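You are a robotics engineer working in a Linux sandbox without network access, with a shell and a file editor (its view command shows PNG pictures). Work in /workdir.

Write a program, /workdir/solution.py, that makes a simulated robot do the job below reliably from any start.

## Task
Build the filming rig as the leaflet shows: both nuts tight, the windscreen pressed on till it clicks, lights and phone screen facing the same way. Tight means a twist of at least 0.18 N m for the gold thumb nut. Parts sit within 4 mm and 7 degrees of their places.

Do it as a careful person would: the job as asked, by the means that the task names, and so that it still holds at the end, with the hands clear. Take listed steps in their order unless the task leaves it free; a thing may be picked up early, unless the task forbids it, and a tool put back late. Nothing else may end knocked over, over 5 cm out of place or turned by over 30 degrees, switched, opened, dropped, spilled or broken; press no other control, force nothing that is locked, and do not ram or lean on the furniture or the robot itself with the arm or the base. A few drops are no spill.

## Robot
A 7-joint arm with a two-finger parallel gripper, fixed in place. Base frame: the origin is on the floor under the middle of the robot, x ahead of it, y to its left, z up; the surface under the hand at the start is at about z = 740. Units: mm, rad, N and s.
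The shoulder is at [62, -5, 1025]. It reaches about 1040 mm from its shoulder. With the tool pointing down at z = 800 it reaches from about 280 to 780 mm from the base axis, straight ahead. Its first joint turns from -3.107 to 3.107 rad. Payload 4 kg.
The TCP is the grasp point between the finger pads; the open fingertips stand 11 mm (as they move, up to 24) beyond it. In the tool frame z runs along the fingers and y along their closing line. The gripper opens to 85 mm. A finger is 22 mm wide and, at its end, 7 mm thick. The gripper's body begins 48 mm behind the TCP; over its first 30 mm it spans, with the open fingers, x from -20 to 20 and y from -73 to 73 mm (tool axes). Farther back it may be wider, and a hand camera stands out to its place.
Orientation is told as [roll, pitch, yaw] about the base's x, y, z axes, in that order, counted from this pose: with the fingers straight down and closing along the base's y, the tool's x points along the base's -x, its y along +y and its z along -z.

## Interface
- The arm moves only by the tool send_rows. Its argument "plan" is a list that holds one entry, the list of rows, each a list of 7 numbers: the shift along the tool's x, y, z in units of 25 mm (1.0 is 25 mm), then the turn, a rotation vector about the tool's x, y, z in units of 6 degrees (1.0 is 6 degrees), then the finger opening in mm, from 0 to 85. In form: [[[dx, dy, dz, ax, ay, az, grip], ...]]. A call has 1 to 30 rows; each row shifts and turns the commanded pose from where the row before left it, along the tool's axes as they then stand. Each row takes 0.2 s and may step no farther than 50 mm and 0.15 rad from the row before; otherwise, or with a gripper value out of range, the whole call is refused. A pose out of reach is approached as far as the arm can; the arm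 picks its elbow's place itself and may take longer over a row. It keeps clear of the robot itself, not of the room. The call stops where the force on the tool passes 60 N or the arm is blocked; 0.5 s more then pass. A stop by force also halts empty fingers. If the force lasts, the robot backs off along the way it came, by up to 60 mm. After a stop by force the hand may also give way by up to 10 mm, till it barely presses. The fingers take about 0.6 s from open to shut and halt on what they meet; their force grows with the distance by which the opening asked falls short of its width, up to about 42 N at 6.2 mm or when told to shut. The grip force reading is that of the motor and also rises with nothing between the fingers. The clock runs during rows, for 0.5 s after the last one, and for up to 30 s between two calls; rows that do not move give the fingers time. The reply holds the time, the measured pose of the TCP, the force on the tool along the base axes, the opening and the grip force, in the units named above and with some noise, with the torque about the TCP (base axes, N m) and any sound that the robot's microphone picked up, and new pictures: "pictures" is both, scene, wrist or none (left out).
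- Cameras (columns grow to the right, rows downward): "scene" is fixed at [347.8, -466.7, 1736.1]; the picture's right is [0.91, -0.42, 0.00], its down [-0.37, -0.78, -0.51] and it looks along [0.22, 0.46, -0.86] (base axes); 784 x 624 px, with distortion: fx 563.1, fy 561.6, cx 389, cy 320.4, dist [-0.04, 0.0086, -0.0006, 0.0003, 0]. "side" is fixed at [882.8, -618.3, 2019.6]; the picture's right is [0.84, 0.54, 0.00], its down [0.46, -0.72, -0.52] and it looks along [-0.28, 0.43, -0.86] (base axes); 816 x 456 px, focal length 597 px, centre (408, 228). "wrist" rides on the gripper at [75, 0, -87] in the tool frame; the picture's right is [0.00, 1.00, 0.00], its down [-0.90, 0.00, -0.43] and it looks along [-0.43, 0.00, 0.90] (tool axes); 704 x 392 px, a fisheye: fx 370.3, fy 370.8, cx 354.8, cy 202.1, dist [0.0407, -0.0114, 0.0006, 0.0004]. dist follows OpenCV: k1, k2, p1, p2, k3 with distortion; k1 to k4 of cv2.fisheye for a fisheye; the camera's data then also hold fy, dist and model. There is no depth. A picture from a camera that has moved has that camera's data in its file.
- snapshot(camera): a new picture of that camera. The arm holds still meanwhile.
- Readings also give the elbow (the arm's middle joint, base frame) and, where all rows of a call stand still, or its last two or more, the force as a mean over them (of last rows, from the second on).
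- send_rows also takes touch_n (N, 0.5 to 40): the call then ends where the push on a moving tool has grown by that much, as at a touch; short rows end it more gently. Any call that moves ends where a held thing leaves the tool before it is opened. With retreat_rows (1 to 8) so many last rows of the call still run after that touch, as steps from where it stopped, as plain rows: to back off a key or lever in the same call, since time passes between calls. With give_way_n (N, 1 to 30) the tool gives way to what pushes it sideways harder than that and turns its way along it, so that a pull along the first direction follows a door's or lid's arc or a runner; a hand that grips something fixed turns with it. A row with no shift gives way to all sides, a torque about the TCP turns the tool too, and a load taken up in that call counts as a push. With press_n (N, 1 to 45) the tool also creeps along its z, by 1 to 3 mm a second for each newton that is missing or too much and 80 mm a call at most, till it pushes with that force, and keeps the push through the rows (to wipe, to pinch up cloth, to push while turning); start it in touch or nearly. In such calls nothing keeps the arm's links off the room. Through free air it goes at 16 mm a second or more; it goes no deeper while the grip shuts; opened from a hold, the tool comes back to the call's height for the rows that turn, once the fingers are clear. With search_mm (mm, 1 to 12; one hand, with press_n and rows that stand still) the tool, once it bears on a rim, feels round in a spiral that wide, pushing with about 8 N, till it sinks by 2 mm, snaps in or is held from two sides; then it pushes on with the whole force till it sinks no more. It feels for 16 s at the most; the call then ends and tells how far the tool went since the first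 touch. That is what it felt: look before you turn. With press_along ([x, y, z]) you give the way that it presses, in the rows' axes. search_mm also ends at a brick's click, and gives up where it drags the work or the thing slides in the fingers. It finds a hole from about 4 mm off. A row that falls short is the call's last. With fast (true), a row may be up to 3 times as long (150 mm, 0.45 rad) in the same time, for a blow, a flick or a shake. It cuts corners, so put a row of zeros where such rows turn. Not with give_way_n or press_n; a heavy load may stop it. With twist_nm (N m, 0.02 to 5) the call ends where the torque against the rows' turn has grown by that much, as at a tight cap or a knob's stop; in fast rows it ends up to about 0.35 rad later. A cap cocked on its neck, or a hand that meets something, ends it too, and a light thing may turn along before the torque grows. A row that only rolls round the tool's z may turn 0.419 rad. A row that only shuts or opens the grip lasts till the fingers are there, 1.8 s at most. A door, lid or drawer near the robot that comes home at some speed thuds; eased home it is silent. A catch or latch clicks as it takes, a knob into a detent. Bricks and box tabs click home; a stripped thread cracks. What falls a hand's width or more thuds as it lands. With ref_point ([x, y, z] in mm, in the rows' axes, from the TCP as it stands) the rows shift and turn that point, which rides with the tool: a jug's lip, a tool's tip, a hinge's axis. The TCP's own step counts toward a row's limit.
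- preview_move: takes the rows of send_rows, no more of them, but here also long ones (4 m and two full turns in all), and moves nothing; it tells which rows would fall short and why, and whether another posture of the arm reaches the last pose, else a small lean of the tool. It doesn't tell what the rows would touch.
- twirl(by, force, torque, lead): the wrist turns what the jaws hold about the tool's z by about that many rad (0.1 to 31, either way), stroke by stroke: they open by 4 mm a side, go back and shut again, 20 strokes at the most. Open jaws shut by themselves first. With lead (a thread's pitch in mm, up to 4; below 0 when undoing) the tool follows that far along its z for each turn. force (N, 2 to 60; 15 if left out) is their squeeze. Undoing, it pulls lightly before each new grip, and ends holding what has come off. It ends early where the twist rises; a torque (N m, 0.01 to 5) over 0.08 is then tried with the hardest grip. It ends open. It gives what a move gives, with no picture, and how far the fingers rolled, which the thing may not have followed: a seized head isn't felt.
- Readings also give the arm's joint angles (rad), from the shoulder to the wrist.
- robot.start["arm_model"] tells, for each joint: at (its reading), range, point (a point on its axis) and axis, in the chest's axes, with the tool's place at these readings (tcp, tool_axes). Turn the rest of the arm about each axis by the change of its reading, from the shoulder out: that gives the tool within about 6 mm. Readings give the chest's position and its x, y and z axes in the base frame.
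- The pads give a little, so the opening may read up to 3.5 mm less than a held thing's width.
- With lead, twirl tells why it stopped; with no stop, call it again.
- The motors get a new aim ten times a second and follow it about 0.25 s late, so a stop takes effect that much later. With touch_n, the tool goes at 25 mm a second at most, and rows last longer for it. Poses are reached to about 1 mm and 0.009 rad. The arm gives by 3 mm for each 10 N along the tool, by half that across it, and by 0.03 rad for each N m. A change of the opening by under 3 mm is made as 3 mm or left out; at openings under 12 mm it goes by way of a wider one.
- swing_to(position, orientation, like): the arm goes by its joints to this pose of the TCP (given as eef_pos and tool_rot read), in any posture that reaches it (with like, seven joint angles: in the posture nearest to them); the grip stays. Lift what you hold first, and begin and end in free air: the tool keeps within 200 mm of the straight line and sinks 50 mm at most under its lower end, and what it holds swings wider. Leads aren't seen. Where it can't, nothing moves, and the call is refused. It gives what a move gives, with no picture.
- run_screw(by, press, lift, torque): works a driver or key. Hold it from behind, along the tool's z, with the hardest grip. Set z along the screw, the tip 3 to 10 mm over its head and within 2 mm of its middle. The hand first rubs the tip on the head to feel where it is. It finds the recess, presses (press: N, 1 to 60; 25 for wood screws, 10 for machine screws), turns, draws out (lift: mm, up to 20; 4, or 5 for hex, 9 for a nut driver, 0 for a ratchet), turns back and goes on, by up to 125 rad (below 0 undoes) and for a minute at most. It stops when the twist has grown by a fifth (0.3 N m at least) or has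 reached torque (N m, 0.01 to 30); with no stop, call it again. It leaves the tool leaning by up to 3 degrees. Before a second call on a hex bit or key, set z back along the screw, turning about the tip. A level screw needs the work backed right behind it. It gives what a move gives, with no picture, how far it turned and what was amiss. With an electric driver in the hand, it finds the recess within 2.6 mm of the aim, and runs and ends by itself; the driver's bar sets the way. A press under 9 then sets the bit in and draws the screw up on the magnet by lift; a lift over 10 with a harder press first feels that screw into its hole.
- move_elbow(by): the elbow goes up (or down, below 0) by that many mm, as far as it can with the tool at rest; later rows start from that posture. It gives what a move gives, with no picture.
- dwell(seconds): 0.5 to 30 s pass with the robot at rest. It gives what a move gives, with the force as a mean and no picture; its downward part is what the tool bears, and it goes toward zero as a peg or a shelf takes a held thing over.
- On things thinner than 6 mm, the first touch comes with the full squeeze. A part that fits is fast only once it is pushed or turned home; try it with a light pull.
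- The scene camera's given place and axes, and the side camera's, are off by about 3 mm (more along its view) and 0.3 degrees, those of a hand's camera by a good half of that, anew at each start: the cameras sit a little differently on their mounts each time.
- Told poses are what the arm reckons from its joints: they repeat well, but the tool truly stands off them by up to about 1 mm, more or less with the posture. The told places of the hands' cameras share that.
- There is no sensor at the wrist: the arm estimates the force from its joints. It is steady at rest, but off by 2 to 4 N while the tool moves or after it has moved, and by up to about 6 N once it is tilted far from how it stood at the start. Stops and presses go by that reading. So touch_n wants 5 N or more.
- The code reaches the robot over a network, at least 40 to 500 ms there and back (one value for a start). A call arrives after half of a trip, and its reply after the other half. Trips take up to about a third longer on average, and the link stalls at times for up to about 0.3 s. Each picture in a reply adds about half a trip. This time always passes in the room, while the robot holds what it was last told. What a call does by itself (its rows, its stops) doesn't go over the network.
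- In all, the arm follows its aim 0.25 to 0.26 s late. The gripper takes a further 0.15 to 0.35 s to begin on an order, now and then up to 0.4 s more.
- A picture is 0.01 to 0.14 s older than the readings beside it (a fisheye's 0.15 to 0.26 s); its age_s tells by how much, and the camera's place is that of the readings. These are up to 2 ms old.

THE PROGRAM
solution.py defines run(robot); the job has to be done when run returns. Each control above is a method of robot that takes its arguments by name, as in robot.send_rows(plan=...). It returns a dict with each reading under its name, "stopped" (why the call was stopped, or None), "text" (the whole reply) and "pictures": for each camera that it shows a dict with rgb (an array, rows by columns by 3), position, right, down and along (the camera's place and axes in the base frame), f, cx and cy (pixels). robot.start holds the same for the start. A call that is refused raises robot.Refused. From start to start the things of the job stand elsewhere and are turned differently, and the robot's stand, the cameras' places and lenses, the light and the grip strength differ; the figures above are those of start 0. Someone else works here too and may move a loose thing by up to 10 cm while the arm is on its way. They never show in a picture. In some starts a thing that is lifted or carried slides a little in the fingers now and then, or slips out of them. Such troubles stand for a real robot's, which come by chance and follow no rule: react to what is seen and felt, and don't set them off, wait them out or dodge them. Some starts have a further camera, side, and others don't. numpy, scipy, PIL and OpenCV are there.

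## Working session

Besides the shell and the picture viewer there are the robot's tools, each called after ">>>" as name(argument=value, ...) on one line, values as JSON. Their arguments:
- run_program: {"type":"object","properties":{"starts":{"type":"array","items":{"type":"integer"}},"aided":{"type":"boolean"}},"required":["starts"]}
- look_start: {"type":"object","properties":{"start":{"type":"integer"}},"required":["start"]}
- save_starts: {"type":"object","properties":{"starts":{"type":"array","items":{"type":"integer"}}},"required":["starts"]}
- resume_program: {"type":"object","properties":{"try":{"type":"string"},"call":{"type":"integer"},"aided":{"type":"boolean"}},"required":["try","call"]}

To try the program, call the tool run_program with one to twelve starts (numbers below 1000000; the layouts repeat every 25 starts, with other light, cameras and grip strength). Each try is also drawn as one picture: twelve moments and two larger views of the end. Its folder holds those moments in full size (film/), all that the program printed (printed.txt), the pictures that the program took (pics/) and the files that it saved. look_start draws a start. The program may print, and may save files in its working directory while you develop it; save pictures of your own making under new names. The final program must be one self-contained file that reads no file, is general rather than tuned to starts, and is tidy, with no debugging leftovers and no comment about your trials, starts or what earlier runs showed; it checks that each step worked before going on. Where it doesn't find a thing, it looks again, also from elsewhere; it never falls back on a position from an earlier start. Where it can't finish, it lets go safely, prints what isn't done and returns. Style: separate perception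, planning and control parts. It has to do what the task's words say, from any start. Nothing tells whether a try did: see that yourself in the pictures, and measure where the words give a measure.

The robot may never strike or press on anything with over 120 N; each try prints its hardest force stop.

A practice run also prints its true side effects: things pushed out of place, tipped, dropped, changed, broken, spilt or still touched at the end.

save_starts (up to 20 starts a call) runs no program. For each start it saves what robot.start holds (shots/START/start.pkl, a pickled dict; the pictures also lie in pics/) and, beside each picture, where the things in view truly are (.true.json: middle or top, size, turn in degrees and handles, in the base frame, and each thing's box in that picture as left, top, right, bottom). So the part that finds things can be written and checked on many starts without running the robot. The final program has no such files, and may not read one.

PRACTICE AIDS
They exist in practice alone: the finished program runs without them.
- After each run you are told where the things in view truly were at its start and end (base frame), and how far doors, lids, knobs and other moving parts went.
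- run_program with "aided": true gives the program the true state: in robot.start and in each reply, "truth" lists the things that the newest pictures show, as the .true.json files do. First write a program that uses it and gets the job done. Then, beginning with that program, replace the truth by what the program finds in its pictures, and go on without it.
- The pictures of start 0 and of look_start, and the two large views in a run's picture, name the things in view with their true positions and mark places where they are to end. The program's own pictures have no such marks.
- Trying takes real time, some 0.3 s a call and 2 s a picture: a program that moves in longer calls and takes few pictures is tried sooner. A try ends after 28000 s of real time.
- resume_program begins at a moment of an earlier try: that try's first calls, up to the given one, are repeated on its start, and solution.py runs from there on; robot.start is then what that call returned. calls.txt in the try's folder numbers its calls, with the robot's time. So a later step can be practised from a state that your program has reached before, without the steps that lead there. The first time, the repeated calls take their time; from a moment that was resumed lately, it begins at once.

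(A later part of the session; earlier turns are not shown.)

```bash
cd /workdir && ls && wc -l src/* && ls dev runs | head -80 && cat dev/build.sh
```

```text
__pycache__
dev
pics
runs
shots
solution.py
src
start0
tmp
    13 src/00_head.py
   277 src/10_geometry.py
   255 src/20_parts.py
   270 src/30_camera.py
   214 src/40_finding.py
   146 src/45_world.py
    85 src/47_closeup.py
   100 src/48_load.py
    61 src/50_kinematics.py
   181 src/55_space.py
   188 src/60_grasps.py
   223 src/65_steps.py
   124 src/70_arm.py
   294 src/75_worker.py
   168 src/80_fitting.py
   124 src/90_job.py
  2723 total
dev:
base.py
build.sh
calls.py
cmdpose.py
crop.py
det.py
e1.py
e2.py
e3.py
e4.py
e5.py
e6.py
e7.py
ed.py
kin.py
lib.py
loads_old.py
loadset.py
models.py
mont.py
pics.py
plan.py
rec.py
replay.py
sall.sh
survey.py
sv.py
worlds.py
x1.py
x2.py

runs:
003_start5
004_start2
005_start2
006_start9
007_start23
007_start3
008_start2
009_start25
009_start28
010_start12
010_start26
010_start27
010_start29
010_start32
010_start35
010_start41
010_start43
010_start46
010_start48
011_start8
012_start0
013_start0
014_start0
015_start0
016_start1
016_start3
017_start50
017_start51
017_start52
017_start53
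017_start54
017_start55
017_start56
017_start57
019_start100
019_start101
019_start102
019_start103
019_start104
019_start105
019_start106
019_start107
019_start108
019_start109
019_start110
019_start111
020_start112
#!/bin/bash
# usage: build.sh final | build.sh STOP [RUN SEAT]
cd /workdir
if [ "$1" = final ]; then cat src/*.py > solution.py; else
cat src/*.py dev/rec.py $EXTRA > solution.py
python3 - "$@" >> solution.py <<'P'
import sys,pickle,base64
print('STOP =',sys.argv[1]); s=None
if len(sys.argv)>2:
    k=sys.argv[3]; n,s=pickle.load(open(f'runs/{sys.argv[2]}/log.pkl','rb'))['states'][int(k) if k.isdigit() else k]; s=base64.b64encode(pickle.dumps(s)); print('resume at own call',n,file=sys.stderr)
print('STATE =',s)
P
fi
python3 -c "import solution" && wc -l solution.py
```

```bash
cd /workdir && cat src/70_arm.py src/75_worker.py
```

```text
# =====================================================================================
# Control: moving the arm and the fingers
# =====================================================================================

ROW_SECONDS, ROW_SHIFT, ROW_TURN, MOST_ROWS = 0.2, 25.0, 6 * DEG, 30


def paced(path, speed):
    """A pose for each row along a path, starting and ending gently."""
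    legs = [max(norm(b[:3, 3] - a[:3, 3]), 340 * angle_between(a, b), 1e-6) for a, b in zip(path, path[1:])]
    count = math.ceil(1.5 * sum(legs) / (speed * ROW_SECONDS))
    time = np.arange(1, count + 1) / count
    stations = np.interp(time ** 2 * (3 - 2 * time) * sum(legs), np.cumsum([0, *legs]), np.arange(len(path)))
    return [blend(path[i], path[i + 1], s - i) for s, i in zip(stations, np.minimum(stations.astype(int), len(legs) - 1))]


class Arm:
    """Sends moves to the robot; keeps its latest readings and the pose that it aims at."""

    def __init__(self, robot):
        self.robot = robot
        self.bias = np.zeros(3)
        self.asked = WIDEST
        self.sounds = []
        self.note(robot.start)

    def note(self, reply, aim=None):
        """Takes over a reply's readings; tool poses are kept in line with the hand camera's told place."""
        self.reply = reply
        self.joints = np.array(reply['joint angles'], float)
        self.opening = float(reply['grip_width'])
        self.force = np.array(reply.get('mean force', reply['ft_force']), float)
        self.sounds += [line for line in reply['text'].splitlines() if line.startswith('heard')]
        picture = (reply.get('pictures') or {}).get('wrist')
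        if picture:
            self.tool = camera_frame(picture) @ inv(CAMERA_MOUNT)
            self.bias += (self.tool[:3, 3] - reply['eef_pos'] - self.bias) * (0.1 if self.bias.any() else 1)
        else:
            rot = Rotation.from_euler('xyz', reply['tool_rot']).as_matrix() @ FINGERS_DOWN
            self.tool = pose(self.bias + reply['eef_pos'], rot)
        self.aim = self.tool if aim is None or reply['stopped'] else aim
        return not reply['stopped']

    def heard(self, *sounds):
        return any(sound in line for line in self.sounds for sound in sounds)

    def stopped_by(self, cause):
        return cause in (self.reply['stopped'] or '')

    def follow(self, poses, **options):
        """Sends one row for each pose; tells whether the rows ran to their end."""
        for i in range(0, len(poses), MOST_ROWS):
            some = poses[i:i + MOST_ROWS]
            steps = [inv(a) @ b for a, b in zip([self.aim, *some], some)]
            rows = np.array([[*(s[:3, 3] / ROW_SHIFT), *(rotvec_of(s[:3, :3]) / ROW_TURN), self.asked] for s in steps])
            if not self.note(self.robot.send_rows(plan=[rows.round(6).tolist()], **options), some[-1]):
                return False
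        return True

    def move(self, *goals, speed=230, settle=0, **options):
        """Goes in straight lines through the goals, easing in and out of each."""
        poses = [p for leg in zip((self.aim, *goals), goals) for p in paced(leg, speed)]
        return self.follow(poses + poses[-1:] * settle, **options)

    def glide(self, path, speed=230):
        """Goes along a path without halting at its poses."""
        return self.follow(paced([self.aim, *path], speed))

    def move_by(self, shift, **options):
        return self.move(shifted(self.aim, shift), **options)

    def rest(self, rows, **options):
        return self.follow([self.aim] * rows, **options)

    def swing(self, start, end, is_clear=None):
        """Goes from one posture to another: by the joints where that is clear and allowed, else by rows the same way."""
        hops = math.ceil(np.abs((end - start) / (1.1, 1, 1, 1, 1.4, 0.9, 2.2)).max() + 1e-6)
        stops = np.linspace(start, end, hops + 1)
        for before, stop in zip(stops, stops[1:]):
            tool, arrived = tool_of(stop), None
            if not is_clear or is_clear(self.joints, stop):
                angles = Rotation.from_matrix(tool[:3, :3] @ FINGERS_DOWN).as_euler('xyz')
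                with contextlib.suppress(self.robot.Refused):
                    arrived = self.note(self.robot.swing_to(position=(tool[:3, 3] - self.bias).tolist(),
                                                            orientation=angles.tolist(), like=stop.tolist()), tool)
            if not (self.glide(swing_path(before, stop)[1:]) if arrived is None else arrived):
                return False
        return True

    def lower(self, depth, touch=8):
        """Goes straight down until the tool meets something, by this depth at the most."""
        count = math.ceil(depth / 2.5)
        return not self.follow([shifted(self.aim, -depth * (i + 1) / count * Z) for i in range(count)], touch_n=touch)

    def push(self, force, idle, floor):
        """Pushes down with this force over the idle reading, but not below the floor; then eases off.
        Gives the force that was felt."""
        felt = 0.0
        for _ in range(14):
            if felt > force - 2 or self.tool[2, 3] < floor:
                break
            self.move_by(-min(0.45 * (force - felt), 8) * Z, speed=30, settle=2)
            felt = self.force[2] - idle[2]
        self.move_by(max(self.tool[2, 3] - self.aim[2, 3] - 0.5, 0) * Z, speed=40)
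        return felt

    def twirl(self, **options):
        """Turns what is between the fingers; gives the angle by which they rolled."""
        self.note(self.robot.twirl(**options))
        self.asked = min(self.opening, WIDEST)
        return abs(self.reply.get('fingers rolled', 0))

    def grip(self, opening, rows=2):
        self.asked = float(np.clip(opening, 0, WIDEST))
        self.rest(rows)
        return self.opening

    def picture(self):
        """A picture of the hand camera, taken once the arm has come to rest in free air."""
        self.rest(2, pictures='wrist')
        if norm(self.tool[:3, 3] - self.aim[:3, 3]) > 1.5 or angle_between(self.tool, self.aim) > 0.015:
            self.aim = self.tool
        return self.reply['pictures']['wrist']


# =====================================================================================
# Control: looking, carrying, taking and setting down
# =====================================================================================

FOAM_SQUEEZE = 14.0


class Setback(Exception):
    """A step did not work; it may be tried again."""


@dataclass
class Load:
    thing: Thing           # keeps the pose at which it was taken
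    taken: Grasp
    in_hand: np.ndarray    # the part's pose in the tool frame
    outline: Outline
    has_slid: bool = False

    @property
    def grasp(self):
        return replace(self.taken, hand=inv(self.in_hand))

    @property
    def solids(self):
        return self.thing.kind.shape.solids.moved(self.in_hand)


class Worker:
    """The arm with its camera, what it knows of the table, and what it holds."""

    def __init__(self, robot):
        self.arm, self.world = Arm(robot), World()
        scene = View(robot.start['pictures']['scene'])
        self.bearing = bearing_of(scene.on_level(scene.middle[None], TABLE_Z)[0] - SHOULDER)
        self.mount_error = np.eye(4)
        self.load = None
        self.lost = []     # things that are not where they were last known to be

    # ----- moving about -----

    def body(self):
        if self.load:
            return laden_body(self.arm.opening, self.load.thing.kind, self.load.in_hand)
        return hand_body(round(min(self.arm.opening, WIDEST)))

    def try_travel(self, goal):
        """Takes the hand and its load through free space to the goal; gives False if there is no way."""
        arm, space, body = self.arm, Space(self.world), self.body()
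        route = plan_route(space, body, arm.aim, goal)
        if route is None:
            return False
        up, postures, down = route
        arrived = (arm.move(*up) and (not postures or arm.swing(*postures, functools.partial(space.may_swing, body)))
                   and arm.move(*down))
        self.check_hold()
        if not arrived:
            raise Setback('the arm was stopped on its way')
        return True

    def travel(self, goal):
        if not self.try_travel(goal):
            raise Setback('there is no free way')

    def set_fingers(self, opening):
        """Opens or shuts the empty hand, after rising as far as that takes room."""
        space, body, low = Space(self.world), hand_body(round(opening)), self.arm.aim
        if space.clearance(body, low) < 3:
            stands = (raised(low, low[2, 3] + up) for up in range(30, 300, 30))
            self.travel(next((stand for stand in stands if stand is not None and space.clearance(body, stand) > 3), low))
        self.arm.grip(opening)

    # ----- looking -----

    def look(self):
        picture = self.arm.picture()
        self.check_hold()
        view = View(picture, self.arm.tool, self.arm.opening, self.load and self.load.solids)
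        view.correct(self.mount_error)
        return view

    def look_from(self, stands):
        """Views from those of the stands, well above the table, that the hand can get to."""
        views = []
        for stand in stands:
            if self.try_travel(stand):
                if not self.load and self.arm.asked < WIDEST:
                    self.set_fingers(WIDEST)
                views.append(self.look())
        return views or [self.look()]

    def look_over(self, place):
        return self.look_from(stands_over(Space(self.world), self.body() + hand_body(WIDEST), place))

    def look_at_rig(self):
        views = self.look_over(apply(self.world.the(BASE).frame, POST_TOP * Z))
        follow_rig(self.world, views)
        return views

    def first_survey(self):
        """Looks over the whole table, learns how the hand camera sits, and finds the things."""
        views = [self.look()]
        for again in (False, True):
            openings = itertools.chain((60, 30), itertools.repeat(WIDEST))
            for stand, opening in zip(survey_stands(self.bearing, again), openings):
                if self.arm.swing(self.arm.joints, posture(stand)):
                    if opening != self.arm.asked:
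                        self.arm.grip(opening)
                    views.append(self.look())
            self.world, self.mount_error = survey(views, self.bearing)
            if not self.world.missing():
                return
        if self.world.table is not None:
            self.world.find_missing(views, convincing=PRESENT)

    def review(self):
        """Looks over the whole table again, for what has been moved and for what is missing."""
        world, views = self.world, []
        for again in (False, True):
            views += self.look_from(survey_stands(self.bearing, again))
            follow_rig(world, views)
            for thing in note_changes(world, views, world.the(BASE))[1]:
                world.strike_off(thing)
            world.find_missing(views, convincing=PRESENT if again else CONVINCING)
            if not world.missing():
                return

    def find_lost(self):
        """Looks for each lost thing round the place where it was lost."""
        world = self.world
        while self.lost:
            thing = self.lost.pop()
            views = self.look_over(np.append(thing.middle[:2], TABLE_Z))
            fit = world.search_stores(thing.kind, views)
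            if rating(fit) < CERTAIN:
                fit = max(fit, world.search_near(thing.kind, thing.middle, 200, views), key=rating)
            if rating(fit) > CONVINCING:
                world.things.append(Thing(thing.kind, fit.frame))
            for other in note_changes(world, views, world.the(BASE))[1]:
                world.strike_off(other)

    def lose(self, thing):
        self.world.strike_off(thing)
        self.lost.append(thing)
        raise Setback(f'the {thing.kind.name} is not where it should be')

    # ----- taking and holding -----

    def approach(self, thing, ready):
        """Comes up to a thing, looking at it from the side and from the ready pose.
        Tells whether it, and all round it, still stood as expected."""
        world, views = self.world, []
        for stand in vantages(Space(world), self.body(), ready, thing, world.solids(thing))[:1] + [ready]:
            self.travel(stand)
            views.append(self.look())
            if len(views) > 1 and any(thing in some for some in note_changes(world, views[-1:])):
                return False
            fit = find_again(world, thing, views)
            if rating(fit) < PRESENT:
                self.lose(thing)
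            moved = displacement(thing, fit.frame) > 6
            world.move(thing, fit.frame)
            if moved or (len(views) == 1 and note_changes(world, views, thing)[0]):
                return False
        return True

    def close_on(self, thing, tool, width):
        """Moves the open fingers in and shuts them on a thing of this width."""
        arm, ready, opening = self.arm, self.arm.aim, self.arm.asked
        if not arm.move(backed(tool, STAND_OFF - 8), tool, speed=60, touch_n=14):
            arm.move(ready, speed=100)
            raise Setback(f'the fingers met something at the {thing.kind.name}')
        if thing.kind is WINDSCREEN:
            arm.grip(width - FOAM_SQUEEZE, rows=5)
        elif not max(width - 3.6, 0.8) < arm.grip(0) < width + 3:
            arm.grip(opening)
            arm.move(ready, speed=100)
            raise Setback(f'the fingers missed the {thing.kind.name}')

    def take(self, thing, grasp):
        """Takes a thing up; gives False if things have been moved, so that the transfer must be planned anew."""
        self.set_fingers(grasp.opening)
        try:
            if not self.approach(thing, backed(grasp.tool_at(thing.kind, thing.frame), STAND_OFF)):
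                return False
            tool = grasp.tool_at(thing.kind, thing.frame)
            self.close_on(thing, tool, grasp.width)
        except Setback:
            thing.failed += (grasp.hand,)
            raise
        self.world.strike_off(thing)
        load = self.load = Load(thing, grasp, inv(self.arm.tool) @ tool @ inv(grasp.hand), Outline(thing.kind))
        load.in_hand[1, 3] = inv(grasp.hand)[1, 3]
        load.in_hand = load.outline.learn(load.in_hand, self.look())
        self.arm.move_by(LIFT * Z, speed=50)
        self.check_hold()
        return True

    def note_slip(self):
        self.lost.append(Thing(self.load.thing.kind, self.arm.tool @ self.load.in_hand))
        self.load = None
        raise Setback(f'the {self.lost[-1].kind.name} slipped out of the fingers')

    def check_hold(self):
        """The fingers' opening tells whether a part is still held; for foam, which gives way, it only confirms a slip."""
        arm, load = self.arm, self.load
        if load:
            least = 0 if load.thing.kind is WINDSCREEN else 0.9 * load.taken.width - 1.5
            if arm.stopped_by('left the tool'):
                arm.rest(4)
                least = max(least, arm.asked + 0.7)
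            if arm.opening < least:
                self.note_slip()

    def look_at_load(self, depth_felt=False):
        """Gives a new view and the held part's pose in the tool frame; a slide in the fingers is taken note of."""
        view, load = self.look(), self.load
        if load.thing.kind is WINDSCREEN and not load.outline.is_there(load.in_hand, view):
            self.note_slip()
        in_hand, slid = load.outline.locate(load.in_hand, view, depth_felt)
        if slid:
            load.in_hand, load.has_slid = in_hand, True
            view.set_load(load.solids)
        return view, in_hand

    # ----- setting down and pushing -----

    def let_go(self, frame, seat=None):
        """Opens the fingers, leaving the part at this frame, and draws back."""
        thing = Thing(self.load.thing.kind, frame, seat)
        self.arm.grip(self.load.taken.release)
        self.load = None
        self.world.things.append(thing)
        self.arm.move(backed(self.arm.tool, STAND_OFF), speed=100)
        return thing

    def lay_down(self, target=None):
        """Sets the held part on the table, at the target if that can still be reached."""
        arm, load, world = self.arm, self.load, self.world
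        for _ in range(3):
            if not target or not best_target(Space(world), load.thing.kind, load.grasp, [target]):
                target = plan_parking(world, load.thing, load.grasp)
            if not target:
                break
            self.travel(shifted(target.frame @ inv(load.in_hand), target.drop * Z))
            view, in_hand = self.look_at_load()
            home = target.frame @ inv(in_hand)
            if not note_changes(world, [view])[0] and angle_between(home, arm.aim) < 0.1:
                arm.move(shifted(home, target.drop * Z), speed=60)
                arm.lower(target.drop + 0.5)
                self.check_hold()
                thing = self.let_go(target.frame)
                if rating(refit(world, thing, [self.look()])) < PRESENT:
                    self.lose(thing)
                return
        self.set_down_by_touch()

    def set_down_by_touch(self):
        """Lowers the held part, however it sits in the fingers, onto a free place and lets go; it must be found anew."""
        arm, load = self.arm, self.load
        for place in free_places(self.world, load.thing):
            tool = pose(place, turn((bearing_of(place - SHOULDER) + math.pi) * Z) @ FINGERS_DOWN)
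            if self.try_travel(shifted(tool, (self.body().points[:, 2].max() + 30) * Z)):
                break
        arm.lower(arm.aim[2, 3] - TABLE_Z)
        self.lose(self.let_go(arm.tool @ load.in_hand))

    def shove(self, thing, path):
        """Pushes a thing over the table with the shut fingertips, and finds it again."""
        arm, (ready, start, end, clear) = self.arm, path
        self.set_fingers(0)
        if self.approach(thing, ready):
            if arm.move(start, speed=60, touch_n=12):
                arm.move(end, speed=40, touch_n=18)
            arm.move_by(clear[:3, 3] - end[:3, 3], speed=100)
            self.world.strike_off(thing)
            self.lost.append(thing)
            self.find_lost()

    def drag_base(self, drag):
        """Draws the base a little aside by one of its posts, and finds it again."""
        arm, base = self.arm, self.world.the(BASE)
        path = [inv(base.frame) @ tool for tool in drag_path(self.world, drag)]
        self.set_fingers(40)
        if self.approach(base, backed(base.frame @ path[0], STAND_OFF)):
            path = [base.frame @ hand for hand in path]
            self.close_on(base, path[0], 20)
            arm.glide([shifted(tool, 2.5 * Z) for tool in path] + path[-1:], speed=30)
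            arm.grip(40)
            arm.move_by(STAND_OFF * Z)
            self.world.move(base, drag.base_at(base.frame))
            self.look_at_rig()
```

```bash
cd /workdir && cat src/80_fitting.py src/90_job.py
```

```text
# =====================================================================================
# Control: fitting a part into its seat
# =====================================================================================

THREAD_PITCH, NUT_TORQUE, LEAST_NUT_ROLL = 1.25, 0.3, 20.0
GRIP_PUSH, FIRMEST_PUSH = 24.0, 52.0
NUDGES = (0, 0, 1.5, -1.5, 0, 3, -3, 0, 5, -5)


class Fitting:
    """Brings the held part into its seat, makes it fast, and checks that it sits there."""

    def __init__(self, worker, target):
        self.worker, self.arm, self.world, self.load = worker, worker.arm, worker.world, worker.load
        self.seat, self.kind, self.host = target.seat, target.seat.kind, worker.world.the(target.seat.host)
        self.in_host = inv(self.host.frame) @ target.frame
        self.views = []
        self.home = None           # the tool's pose once the part is in its seat
        self.idle = None           # the force reading in free air
        self.depth_felt = False

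    @property
    def target(self):
        return Target(self.host.frame @ self.in_host, self.seat)

    @property
    def short(self):
        """How far the held part still is above its place."""
        return self.arm.tool[2, 3] - self.home[2, 3]

    def run(self):
        self.insert()
        firm = self.screw_down() if self.kind is NUT else self.push_home()
        thing = self.worker.let_go(self.target.frame, self.seat)
        if not (self.looks_seated(thing) and firm):
            self.press_home(thing)

    def hover(self):
        """The tool's pose just above the seat, for the way that the part now sits in the fingers."""
        if self.load.has_slid:
            space, frame = Space(self.world), self.target.frame
            targets = sorted(seat_targets(self.world, self.seat), key=lambda target: angle_between(target.frame, frame))
            target = next((target for target in targets if still_fits(space, self.load.grasp, target)), None)
            if not target:
                raise Setback(f'the {self.kind.name} sits badly in the fingers')
            self.in_host = inv(self.host.frame) @ target.frame
        return shifted(self.target.frame @ inv(self.load.in_hand), self.target.drop * Z)

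    def look(self):
        """Looks at the held part and at the host that is to take it; tells whether the host is where it was."""
        view, in_hand = self.worker.look_at_load(self.depth_felt)
        self.views, self.depth_felt = self.views[-2:] + [view], False
        fit = examine(self.host.kind, self.host.frame, self.views, self.world.solids(self.host), HOSTING, (7, 4, 2.5, 2))
        if rating(fit) > ABSENT:
            self.world.move(self.host, fit.frame)
        self.home, self.idle = self.target.frame @ inv(in_hand), self.arm.force
        return fit.score > 0.35

    def look_from_the_side(self):
        stands = vantages(Space(self.world), self.worker.body(), self.hover(), self.host, self.world.solids(self.host))
        self.worker.travel(stands[0] if stands else self.hover())
        self.views = []
        return self.look()

    def take_aim(self, attempt):
        if attempt in (4, 7) or (attempt == 0 and not self.look_from_the_side()):
            self.worker.look_at_rig()
            self.look_from_the_side()
        for _ in range(3):
            self.worker.travel(self.hover())
            self.look()
            hover = self.hover()
            if norm(hover[:3, 3] - self.arm.aim[:3, 3]) < 3 and angle_between(hover, self.arm.aim) < 0.05:
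                return True
        return False

    def enter(self, nudge, feel_round):
        """Lowers the part onto its seat and pushes; tells whether it has gone in."""
        arm, entry = self.arm, self.seat.entry
        arm.move(shifted(self.home, self.target.drop * Z + nudge * unit(self.home[:3, 0] * (1, 1, 0))), speed=40)
        touched = arm.lower(self.target.drop + 6)
        self.worker.check_hold()
        if not touched:
            return False
        if self.kind is NUT:
            return self.short < entry + 1
        inside = min(entry - 3.5, 0.6 * entry)
        if self.short > inside:
            arm.push(min(self.seat.push, 18), self.idle, self.home[2, 3] + 1)
        if self.short > inside and feel_round:
            arm.rest(3, press_n=15, search_mm=3, press_along=(-arm.tool[2, :3]).tolist())
            arm.aim = arm.tool
        self.worker.check_hold()
        return -5 < self.short < inside

    def insert(self):
        for attempt, nudge in enumerate(NUDGES):
            if self.take_aim(attempt):
                self.arm.sounds.clear()
                if self.enter(nudge, feel_round=attempt in (1, 4, 7)):
                    return
                early = self.short - self.seat.entry
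                self.arm.move_by((HOVER + max(-early, 0)) * Z, speed=40)
                self.depth_felt = abs(early) < 1.5 or early > 0
                if early > 1.5:
                    self.load.in_hand = shifted(self.load.in_hand, -early * self.arm.tool[2, :3])
                    self.load.has_slid = True
        raise Setback(f'the {self.kind.name} did not go in')

    def push_home(self):
        """Pushes the part in as hard as the fingers hold it; tells whether that has brought it home."""
        force = min(self.seat.push, GRIP_PUSH)
        felt = self.arm.push(force, self.idle, self.home[2, 3] - 3)
        if self.kind is WINDSCREEN:
            return self.has_clicked()
        return felt > force - 4 and abs(self.short) < 2 and not self.load.has_slid

    def has_clicked(self):
        return self.arm.heard('click', 'snap')

    def screw_down(self):
        """Turns the nut until it is tight. One that jams early, or never tightens, is taken off again."""
        arm, rolled = self.arm, 0.0
        for _ in range(6):
            rolled += arm.twirl(by=31, force=20, torque=NUT_TORQUE, lead=THREAD_PITCH)
            if arm.stopped_by('torque asked') and rolled > LEAST_NUT_ROLL:
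                return True
        for _ in range(5):
            arm.twirl(by=-31, force=40, lead=-THREAD_PITCH)
            if arm.reply['stopped']:
                break
        arm.grip(0)
        self.worker.check_hold()
        if arm.move_by(self.target.drop * Z, speed=25, touch_n=8):
            raise Setback('the thumb nut did not run down its thread')
        return False

    def looks_seated(self, thing):
        fit = fit_in_seat(self.world, thing, [self.worker.look()])
        return fit.score > 0.42 and fit.amount > 15 and abs(fit.frame[2, 3] - thing.frame[2, 3]) < 2.5

    def press_home(self, thing):
        """Presses on the part's top with the fingertips, which also tells by touch how it sits."""
        arm, opening = self.arm, 20 if self.kind is MOUNT else 0
        top = self.kind.skin[norm(self.kind.skin[:, :2]) < 17, 2].max()
        tools = [thing.frame @ pose((top + tip_reach(opening)) * Z, turn(yaw * Z) @ FINGERS_DOWN)
                 for yaw in np.arange(4) * math.pi / 2]
        space = Space(self.world, thing)
        self.home = min(tools, key=lambda tool: strain_along(shifted(tool, self.target.drop * Z), tool)
                        + crowding(space.clearance(hand_body(opening), tool)))
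        self.worker.set_fingers(opening)
        for force in (self.seat.push, min(1.35 * self.seat.push, FIRMEST_PUSH)):
            self.worker.travel(shifted(self.home, self.target.drop * Z))
            arm.rest(3)
            idle = arm.force
            if arm.lower(self.target.drop + 7):
                arm.push(force, idle, self.home[2, 3] - (9 if self.kind is WINDSCREEN else 4))
            short = self.short
            arm.move(shifted(self.home, self.target.drop * Z), speed=100)
            if self.kind is WINDSCREEN and self.has_clicked() or self.kind is not WINDSCREEN and -4 < short < 2.5:
                return
        if short > 3:
            thing.frame, thing.seat = shifted(thing.frame, short * Z), None
            raise Setback(f'the {self.kind.name} does not go home')
        if short < -4 and not self.looks_seated(thing):
            self.worker.lose(thing)


# =====================================================================================
# The job
# =====================================================================================

MOST_SETBACKS, MOST_TRIES = 16, 14


class Job:
    """Works through the leaflet, and recovers from what goes wrong on the way."""

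    def __init__(self, robot):
        self.worker = Worker(robot)
        self.troubles = (Setback, robot.Refused)
        self.tries = dict.fromkeys(SEATS, 0)
        self.drags = 0
        self.first_base_frame = None

    @property
    def world(self):
        return self.worker.world

    def run(self):
        self.worker.first_survey()
        if not self.world.all(BASE):
            print('Not done: the base of the rig was not found, so nothing was built.')
            return
        self.first_base_frame = self.world.the(BASE).frame
        self.persist(self.make_room, 5)
        self.persist(self.build, MOST_SETBACKS)
        self.withdraw()
        left = ', '.join(f'{seat.kind.name} (step {seat.panel})' for seat in self.world.open_seats())
        print(f'Not done: these parts are not fitted: {left}.' if left else 'The rig is built.')

    def persist(self, stage, most_setbacks):
        for count in range(most_setbacks):
            try:
                self.recover(after_setback=count > 0)
                stage()
                return
            except self.troubles as trouble:
                print(f'Setback: {trouble}.')

    def recover(self, after_setback):
        """Empties the hand, and makes sure of where things are."""
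        worker = self.worker
        if worker.load:
            worker.lay_down()
        unexplained = after_setback and not worker.lost
        worker.find_lost()
        if unexplained or self.world.lacks_parts():
            worker.review()

    def make_room(self):
        """Settles which way the rig faces, and moves what would be in its way or hard to get at beside it."""
        base = self.world.the(BASE)
        while not self.world.lacks_parts():
            facing, drag, awkward = plan_site(self.world, self.first_base_frame, 3 * 4 ** self.drags)
            if not drag:
                base.frame = base.frame @ facing
                for thing in awkward:
                    self.stand_aside(thing)
                return
            self.drags += 1
            self.worker.drag_base(drag)

    def stand_aside(self, thing):
        for _ in range(3):
            transfer = plan_transfer(self.world, thing)
            if not transfer or self.carry_out(thing, transfer):
                return

    def carry_out(self, thing, transfer):
        """Gives False if things have been moved, so that the transfer must be planned anew."""
        if not self.worker.take(thing, transfer.grasp):
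            return False
        if transfer.target.seat:
            Fitting(self.worker, transfer.target).run()
        else:
            self.worker.lay_down(transfer.target)
        return True

    def build(self):
        while self.world.open_seats():
            panel = self.world.open_seats()[0].panel
            seats = [seat for seat in self.world.open_seats() if seat.panel == panel and self.tries[seat] < MOST_TRIES]
            if not seats:
                return
            self.advance(sorted(seats, key=lambda seat: self.tries[seat] // 5))
        for thing in fallen_parts(self.world, self.worker.look_at_rig()):
            self.worker.lose(thing)

    def advance(self, seats):
        """Brings a part nearer to the first of these seats for which there is a way."""
        for seat in seats:
            thing, transfer = plan_step(self.world, seat)
            if transfer:
                self.tries[seat] += 1
                self.carry_out(thing, transfer)
                return
        for seat in seats:
            self.tries[seat] += 3
            for thing in self.world.loose(seat.kind):
                path = None if is_stored(thing) else plan_shove(self.world, thing)
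                if path:
                    self.worker.shove(thing, path)
                    return
        raise Setback(f'no way was found to take the {seats[0].kind.name}')

    def withdraw(self):
        """Sets down what is still held, and takes the hand up clear of everything."""
        worker = self.worker
        if worker.load:
            with contextlib.suppress(*self.troubles):
                worker.set_down_by_touch()
        high = raised(worker.arm.aim, TABLE_Z + 330)
        if high is not None:
            with contextlib.suppress(*self.troubles):
                worker.try_travel(high)


def run(robot):
    Job(robot).run()
```

```bash
cd /workdir && cat src/55_space.py src/60_grasps.py
```

```text
# =====================================================================================
# Planning: free space and routes
# =====================================================================================

@dataclass
class Body:
    """Points on something that moves, each with the distance that it has to keep; balls enclose groups of them."""
    points: np.ndarray
    keep: np.ndarray
    ball: np.ndarray       # of each point
    centres: np.ndarray
    radii: np.ndarray

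    @staticmethod
    def of(points, keep):
        ball = np.unique(np.rint(points / 42), axis=0, return_inverse=True)[1].ravel()
        centres = np.array([points[ball == i].mean(0) for i in range(ball.max() + 1)])
        radii = np.zeros(len(centres))
        np.maximum.at(radii, ball, norm(points - centres[ball]) + keep)
        return Body(points, keep, ball, centres, radii)

    def moved(self, frame):
        return replace(self, points=apply(frame, self.points), centres=apply(frame, self.centres))

    def __add__(self, other):
        other = replace(other, ball=other.ball + len(self.radii))
        return Body(*(np.concatenate(pair) for pair in zip(vars(self).values(), vars(other).values())))


@functools.lru_cache(maxsize=None)
def hand_body(opening):
    """The hand in the tool frame; the farther behind the fingertips, the more distance it keeps."""
    fingers, layers = finger_shape(opening), []
    for shape, step in ((fingers, 5), (fingers, 10), (wrist_shape(), 17)):
        points = shape.skin(step)[0]
        layers.append(points[(tip_reach(opening) - points[:, 2] < 37.5) == (step == 5)])
    points = np.vstack(layers)
    return Body.of(points, np.interp(tip_reach(opening) - points[:, 2], (0, 10, 40, 100, 200), (1, 1, 3, 8, 15)))


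@functools.lru_cache(maxsize=None)
def part_body(kind):
    return Body.of(kind.skin, np.ones(len(kind.skin)))


def laden_body(opening, kind, in_hand):
    return hand_body(round(opening)) + part_body(kind).moved(in_hand)


class Space:
    """Tells how freely the hand and its load stand among the things, the table, the walls and the robot."""
    AMPLE = 30.0

    def __init__(self, world, *left_out):
        self.table, self.solids = world.table, world.solids(*left_out)
        reach = (np.abs(self.solids.rot) @ self.solids.half[..., None])[..., 0]
        self.low, self.high = self.solids.centre - reach, self.solids.centre + reach

    def headroom(self, points):
        """How far the points are from the table, the walls round it and the robot's stand."""
        local = (points - self.table[:3, 3]) @ self.table[:3, :3]
        beyond = np.maximum(np.abs(local[:, 0]) - TABLE.size[0] / 2, local[:, 1] - TABLE.size[1] / 2)
        column = np.maximum(np.hypot(*(points[:, :2] - SHOULDER[:2]).T) - 95, points[:, 2] - SHOULDER[2] - 200)
        return np.minimum(np.minimum(points[:, 2] - TABLE_Z, 35 - beyond), column)

    def clearance(self, body, *tools, enough=0.0, ample=AMPLE):
        """The least room to spare at these tool poses, up to ample; the search ends once it is less than enough.
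        The table, the walls and the stand count only where they are too near."""
        least = ample
        for tool in tools:
            centres = apply(tool, body.centres)
            close = (self.headroom(centres) < body.radii)[body.ball]
            overstep = (self.headroom(apply(tool, body.points[close])) - body.keep[close]).min(initial=0)
            least = min(least, overstep) if overstep < 0 else least
            reach = (body.radii + max(least, 0))[:, None]
            near = ((self.low < (centres + reach).max(0)) & (self.high > (centres - reach).min(0))).all(1)
            if least >= enough and near.any():
                pairs = self.solids[near].distances(centres) < reach
                close, solids = pairs.any(1)[body.ball], self.solids[near][pairs.any(0)]
                if len(solids):
                    least = min(least, (solids.distances(apply(tool, body.points[close])) - body.keep[close, None]).min())
            if least < enough:
                break
        return least

    def line_is_free(self, body, start, end):
        """Whether the straight way keeps clear of everything, or at least no tighter than its ends."""
        need = min(self.clearance(body, start, end, enough=-np.inf, ample=3) - 0.5, 2)
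        length = max(norm(end[:3, 3] - start[:3, 3]), 200 * angle_between(start, end), 1)
        tools = [blend(start, end, share) for share in spread(0, 1, 8 / length)]
        return self.clearance(body, *tools, enough=need, ample=3) >= need

    def along_swing(self, body, start, end):
        tools = swing_path(start, end)
        lowest = min((body.points @ tool[2, :3]).min() + tool[2, 3] for tool in tools)
        return min(lowest - TABLE_Z, self.clearance(body, *tools))

    def may_swing(self, body, start, end):
        """Whether a swing by the joints keeps clear of everything and does not sag."""
        heights = [tool[2, 3] for tool in swing_path(start, end)]
        return min(heights) > min(heights[0], heights[-1]) - 40 and self.along_swing(body, start, end) > 6


def swing_path(start, end):
    count = 2 + int(np.abs(end - start) @ (600, 500, 300, 400, 200, 350, 150) / 35)
    return [tool_of(joints) for joints in np.linspace(start, end, count)]


def raised(tool, z):
    """The pose at height z over the tool's; drawn toward a middling distance, or turned, as far as the joints demand."""
    out = (tool[:3, 3] - WRIST_TO_TCP * tool[:3, 2] - SHOULDER) * (1, 1, 0)
    changes = sorted(itertools.product(range(0, 260, 15), (0, 0.3, -0.3, 0.7, -0.7)), key=lambda c: c[0] + 200 * abs(c[1]))
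    poses = (shifted(turned_about(tool, yaw * Z, tool[:3, 3]),
                     max(z - tool[2, 3], 0) * Z + drawn * unit(out) * np.sign(400 - norm(out))) for drawn, yaw in changes)
    return next((high for high in poses if posture(high) is not None), None)


def climb(space, body, low, high):
    """Poses from low to high: straight if that is free, else by way of a step back or aside."""
    if norm(high[:3, 3] - low[:3, 3]) < 1:
        return [low]
    if space.line_is_free(body, low, high):
        return [low, high]
    ways = [-low[:3, 2], unit(low[:3, 2] * (-1, -1, 0))] + [heading(a) for a in spread(0, 2 * math.pi, 0.8)]
    for far, way in itertools.product((40, 90, 150), ways):
        via = shifted(low, far * way)
        for path in ([low, via, high], [low, via, shifted(via, max(high[2, 3] - via[2, 3], 0) * Z), high]):
            if strain_along(*path[1:]) < math.inf and all(space.line_is_free(body, *leg) for leg in zip(path, path[1:])):
                return path
    return None


def plan_route(space, body, tool, goal):
    """A way to the goal: poses to rise through, two postures to swing between, poses to sink through; or None."""
    close = norm(goal[:3, 3] - tool[:3, 3]) < 150 and angle_between(tool, goal) < 0.4
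    if close and space.line_is_free(body, tool, goal):
        return [goal], None, []
    for spare, rise in itertools.product((22, 8), range(0, 400, 30)):
        z = max(tool[2, 3], goal[2, 3]) + rise
        first, last = raised(tool, z), raised(goal, z)
        if first is None or last is None or space.along_swing(body, posture(first), posture(last)) < spare:
            continue
        up, down = climb(space, body, tool, first), climb(space, body, goal, last)
        if up and down:
            return up[1:], (posture(first), posture(last)), down[-2::-1]
    return None


def survey_stands(bearing, again=False):
    """Tool poses from which the hand camera, taken together, sees all of a table that lies toward the bearing."""
    arcs = (((310, 1160, 22, (-55, -25, 0, 25, 55)), (690, 1170, -8, (45, 15, -15, -45))) if again else
            ((380, 1170, 5, (45, 15, -15, -45)), (615, 1220, 2, (-33, 0, 33))))
    tools = [camera_stand(SHOULDER * (1, 1, 0) + far * heading(bearing + a * DEG) + z * Z, bearing + a * DEG, lean * DEG)
             for far, z, lean, angles in arcs for a in angles]
    return [tool for tool in tools if posture(tool) is not None]


def stands_over(space, body, place):
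    """Tool poses to both sides of a place and well above it, from which the hand camera looks at it."""
    bearing = bearing_of(place - SHOULDER)
    for side in (1, -1):
        aside = place + 85 * side * heading(bearing + math.pi / 2)
        tools = (camera_stand(aside + up * (Z - math.tan(lean * DEG) * heading(bearing)), bearing, lean * DEG)
                 for up in (290, 360, 430) for lean in (-10, 5, -25, 20, 35))
        yield from itertools.islice((t for t in tools if posture(t) is not None
                                     and space.clearance(body, t) > 25), 1)


def vantages(space, body, tool, thing, others):
    """Poses a little above and beside the tool's from which the camera sees the thing, best first."""
    points = apply(thing.frame, thing.kind.skin[::max(1, len(thing.kind.skin) // 40)])
    sideways = unit(tool[:3, 1] * (1, 1, 0))
    found = []
    for far, up, side in itertools.product((70, 45, 20), (40, 75, 15), (1, -1)):
        stand = shifted(tool, up * Z + far * side * sideways)
        if (len(found) < 4 and strain_along(stand, tool) < math.inf and space.clearance(body, stand) > 10
                and space.line_is_free(body, stand, tool)):
            hidden = others.crossed(apply(stand, CAMERA_MOUNT[:3, 3]), points).any(1).mean()
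            found.append((hidden + 0.03 * len(found), stand))
    return [stand for _, stand in sorted(found, key=lambda pair: pair[0])]

# =====================================================================================
# Planning: how to take a part and bring it to its place
# =====================================================================================

STAND_OFF, LIFT, HOVER = 50.0, 28.0, 18.0


@dataclass
class Grasp:
    hand: np.ndarray       # the tool's pose in the part's frame
    width: float
    opening: float         # of the fingers on the way in
    lean: float            # the part rolls by this angle as the fingers shut
    cost: float

    @property
    def release(self):
        return min(self.width + 8, WIDEST)

    def tool_at(self, kind, frame):
        """The tool's pose to take a part that lies at this frame."""
        tool = frame @ self.hand
        if not self.lean:
            return tool
        rolled = turned_about(frame, self.lean * tool[:3, 0], apply(frame, kind.middle))
        sunk = apply(frame, kind.skin)[:, 2].min() - apply(rolled, kind.skin)[:, 2].min()
        return shifted(rolled, sunk * Z) @ self.hand


@dataclass
class Target:
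    frame: np.ndarray      # the part's pose at the end
    seat: Seat = None      # without one, the part is only set on the table, to be taken anew
    cost: float = 0.0      # of all that remains to be done with it

    @property
    def drop(self):
        """The length of the last, straight way down."""
        return HOVER + (self.seat.entry if self.seat else 5)

    @property
    def steepest(self):
        """How far the hand may tilt: a nut is turned from above, and what cannot stand may need a level hand."""
        if not self.seat:
            return 62 * DEG
        return (3 if self.seat.kind is NUT else 62 if self.seat.kind.stands else 92) * DEG


@dataclass
class Transfer:
    grasp: Grasp
    target: Target
    cost: float


def backed(tool, distance):
    return shifted(tool, -distance * tool[:3, 2])


def grasp_choices(thing):
    """All ways to take a thing from above; each is a list of grasps that differ in depth and opening."""
    rot = thing.frame[:3, :3]
    level = math.atan2(-rot[2, 0], rot[2, 1])
    for hold in thing.kind.holds:
        axes = [heading(level + a * DEG) for a in range(0, 180, 15)] if hold.axis is None else [hold.axis]
        leans = (0,) if hold.axis is None or is_stored(thing) else (0, 6 * DEG, -6 * DEG, 12 * DEG, -12 * DEG)
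        openings = sorted({min(hold.width + extra, WIDEST) for extra in (16, 8)}, reverse=True)
        for axis, angle in itertools.product(axes, np.arange(-180, 180, 7.5) * DEG):
            approach = turn(angle * axis) @ (-Z if abs(axis[2]) < 0.5 else X)
            if abs(rot[2] @ axis) > 0.66 or rot[2] @ approach > -0.45:
                continue
            for side, lean in itertools.product((1, -1), leans):
                hand = pose(hold.spot, np.array([np.cross(side * axis, approach), side * axis, approach]).T)
                cost = hold.cost + 0.8 * math.acos(min(-rot[2] @ approach, 1)) ** 2 + (1 + 8 * abs(lean)) * (lean != 0)
                cost += 8 * max(abs(rot[2] @ axis) - 0.33, 0)
                cost += 3 * sum(angle_between(hand, failed) < 0.35 for failed in thing.failed)
                yield [Grasp(backed(hand, tip_reach(hold.width) - depth), hold.width, opening, lean,
                             cost + 0.15 * i + 0.3 * j)
                       for j, opening in enumerate(openings) for i, depth in enumerate(hold.depths)]


def crowding(clearance):
    return 2.0 * max(0.0, 1 - clearance / 10) ** 2 if clearance >= 0 else math.inf


def room_cost(space, grasp, opening, tool):
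    """The cost of coming in or leaving with the fingers this far open, and of having them shut there."""
    shut, wide = hand_body(round(grasp.width)), hand_body(round(opening))
    if space.clearance(shut, tool, ample=0) < 0 or space.clearance(wide, tool, ample=0) < 0:
        return math.inf
    return crowding(space.clearance(wide, *(backed(tool, d) for d in (8, 20, 35, STAND_OFF)), ample=10))


def lift_cost(space, kind, grasp, tool, lift):
    """The cost of getting away with the load: straight up, or out from under something."""
    laden = laden_body(grasp.width, kind, inv(grasp.hand))
    lifted = shifted(tool, lift * Z)
    if space.clearance(hand_body(round(grasp.width)), shifted(tool, lift / 2 * Z), ample=0) < 0:
        return math.inf
    for cost, way in ((0, Z), (1, unit(tool[:3, 2] * (-1, -1, 0)))):
        if space.clearance(laden, *(shifted(lifted, d * way) for d in range(0, 100, 18)), enough=1, ample=1) >= 1:
            return cost
    return math.inf


def reaching_cost(grasp, target, bound=math.inf):
    """The target's own cost and that of the arm's posture there; infinite if it passes the bound."""
    tool = target.frame @ grasp.hand
    tilt = tilt_of(tool, -Z)
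    cost = target.cost + 1.6 * tilt ** 2
    if tilt > target.steepest or cost >= bound:
        return math.inf
    return cost + strain_along(shifted(tool, target.drop * Z), tool, backed(tool, STAND_OFF))


def placing_cost(space, kind, grasp, target):
    tool = target.frame @ grasp.hand
    cost = room_cost(space, grasp, grasp.release, tool)
    return cost if cost < math.inf and lift_cost(space, kind, grasp, tool, target.drop) == 0 else math.inf


def best_target(space, kind, grasp, targets):
    """Where a part that is already held can go most easily; None if to none of the targets."""
    best, bound = None, math.inf
    for cost, target in sorted(((reaching_cost(grasp, t), t) for t in targets), key=lambda pair: pair[0]):
        cost += placing_cost(space, kind, grasp, target) if cost < bound else 0
        if cost < bound:
            best, bound = target, cost
    return best


def still_fits(space, grasp, target):
    """Whether a part that has slid in the fingers can go into its seat all the same."""
    tool, off = shifted(target.frame @ grasp.hand, 3 * Z), grasp.hand[:3, 3]
    if target.seat.kind is NUT and (norm(off[:2]) > 1.5 or off[2] - tip_reach(grasp.width) > 10):
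        return False
    room = space.clearance(hand_body(round(grasp.release)), *(backed(tool, d) for d in (0, 25, STAND_OFF)), enough=-1)
    return reaching_cost(grasp, target) < math.inf and room >= -1


class TransferPlanner:
    """Finds the grasp that suits both where a thing lies and where it is to go."""

    def __init__(self, world, thing):
        self.thing, self.kind = thing, thing.kind
        self.space = Space(world, thing)
        self.picks, self.pick_costs = [], {}
        for grasps in grasp_choices(thing):
            tool = grasps[0].tool_at(thing.kind, thing.frame)
            strain = strain_along(backed(tool, STAND_OFF), tool, shifted(tool, LIFT * Z))
            if strain < math.inf:
                self.picks.append((grasps[0].cost + 0.5 * strain, tool, grasps))
        self.picks.sort(key=lambda pick: pick[0])

    def pick_cost(self, grasp):
        if id(grasp) not in self.pick_costs:
            tool = grasp.tool_at(self.kind, self.thing.frame)
            cost = room_cost(self.space, grasp, grasp.opening, tool)
            if cost < math.inf:
                fingers = apply(grasp.hand, hand_body(round(grasp.opening)).points)
                fingers = fingers[(np.abs(fingers - self.kind.middle) < self.kind.size / 2 + 2).all(1)]
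                fits = self.kind.shape.solids.distances(fingers).min(initial=1) >= 1
                cost += lift_cost(self.space, self.kind, grasp, tool, LIFT) if fits else math.inf
            self.pick_costs[id(grasp)] = cost
        return self.pick_costs[id(grasp)]

    def can_take(self, bound=math.inf):
        return any(cost + self.pick_cost(grasp) < bound for cost, _, grasps in self.picks if cost < bound for grasp in grasps)

    def best(self, targets, bound=math.inf):
        """The cheapest transfer to one of the targets, if there is one that costs less than the bound."""
        best, slack = None, 0.1
        for base_cost, pick_tool, grasps in self.picks if targets else []:
            if base_cost + min(target.cost for target in targets) + slack >= bound:
                break
            places = []
            for target in targets:
                cost = base_cost + 0.05 * angle_between(pick_tool, target.frame @ grasps[0].hand)
                places.append((cost + reaching_cost(grasps[0], target, bound - slack - cost), target))
            for (cost, target), grasp in itertools.product(sorted(places, key=lambda p: p[0]), grasps):
                cost += grasp.cost - grasps[0].cost
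                if cost + slack < bound and cost + self.pick_cost(grasp) < bound:
                    cost += self.pick_cost(grasp) + placing_cost(self.space, self.kind, grasp, target)
                    if cost < bound:
                        best, bound = Transfer(grasp, target, cost), cost
                    slack += 0.03 * (best is not None)
        return best
```

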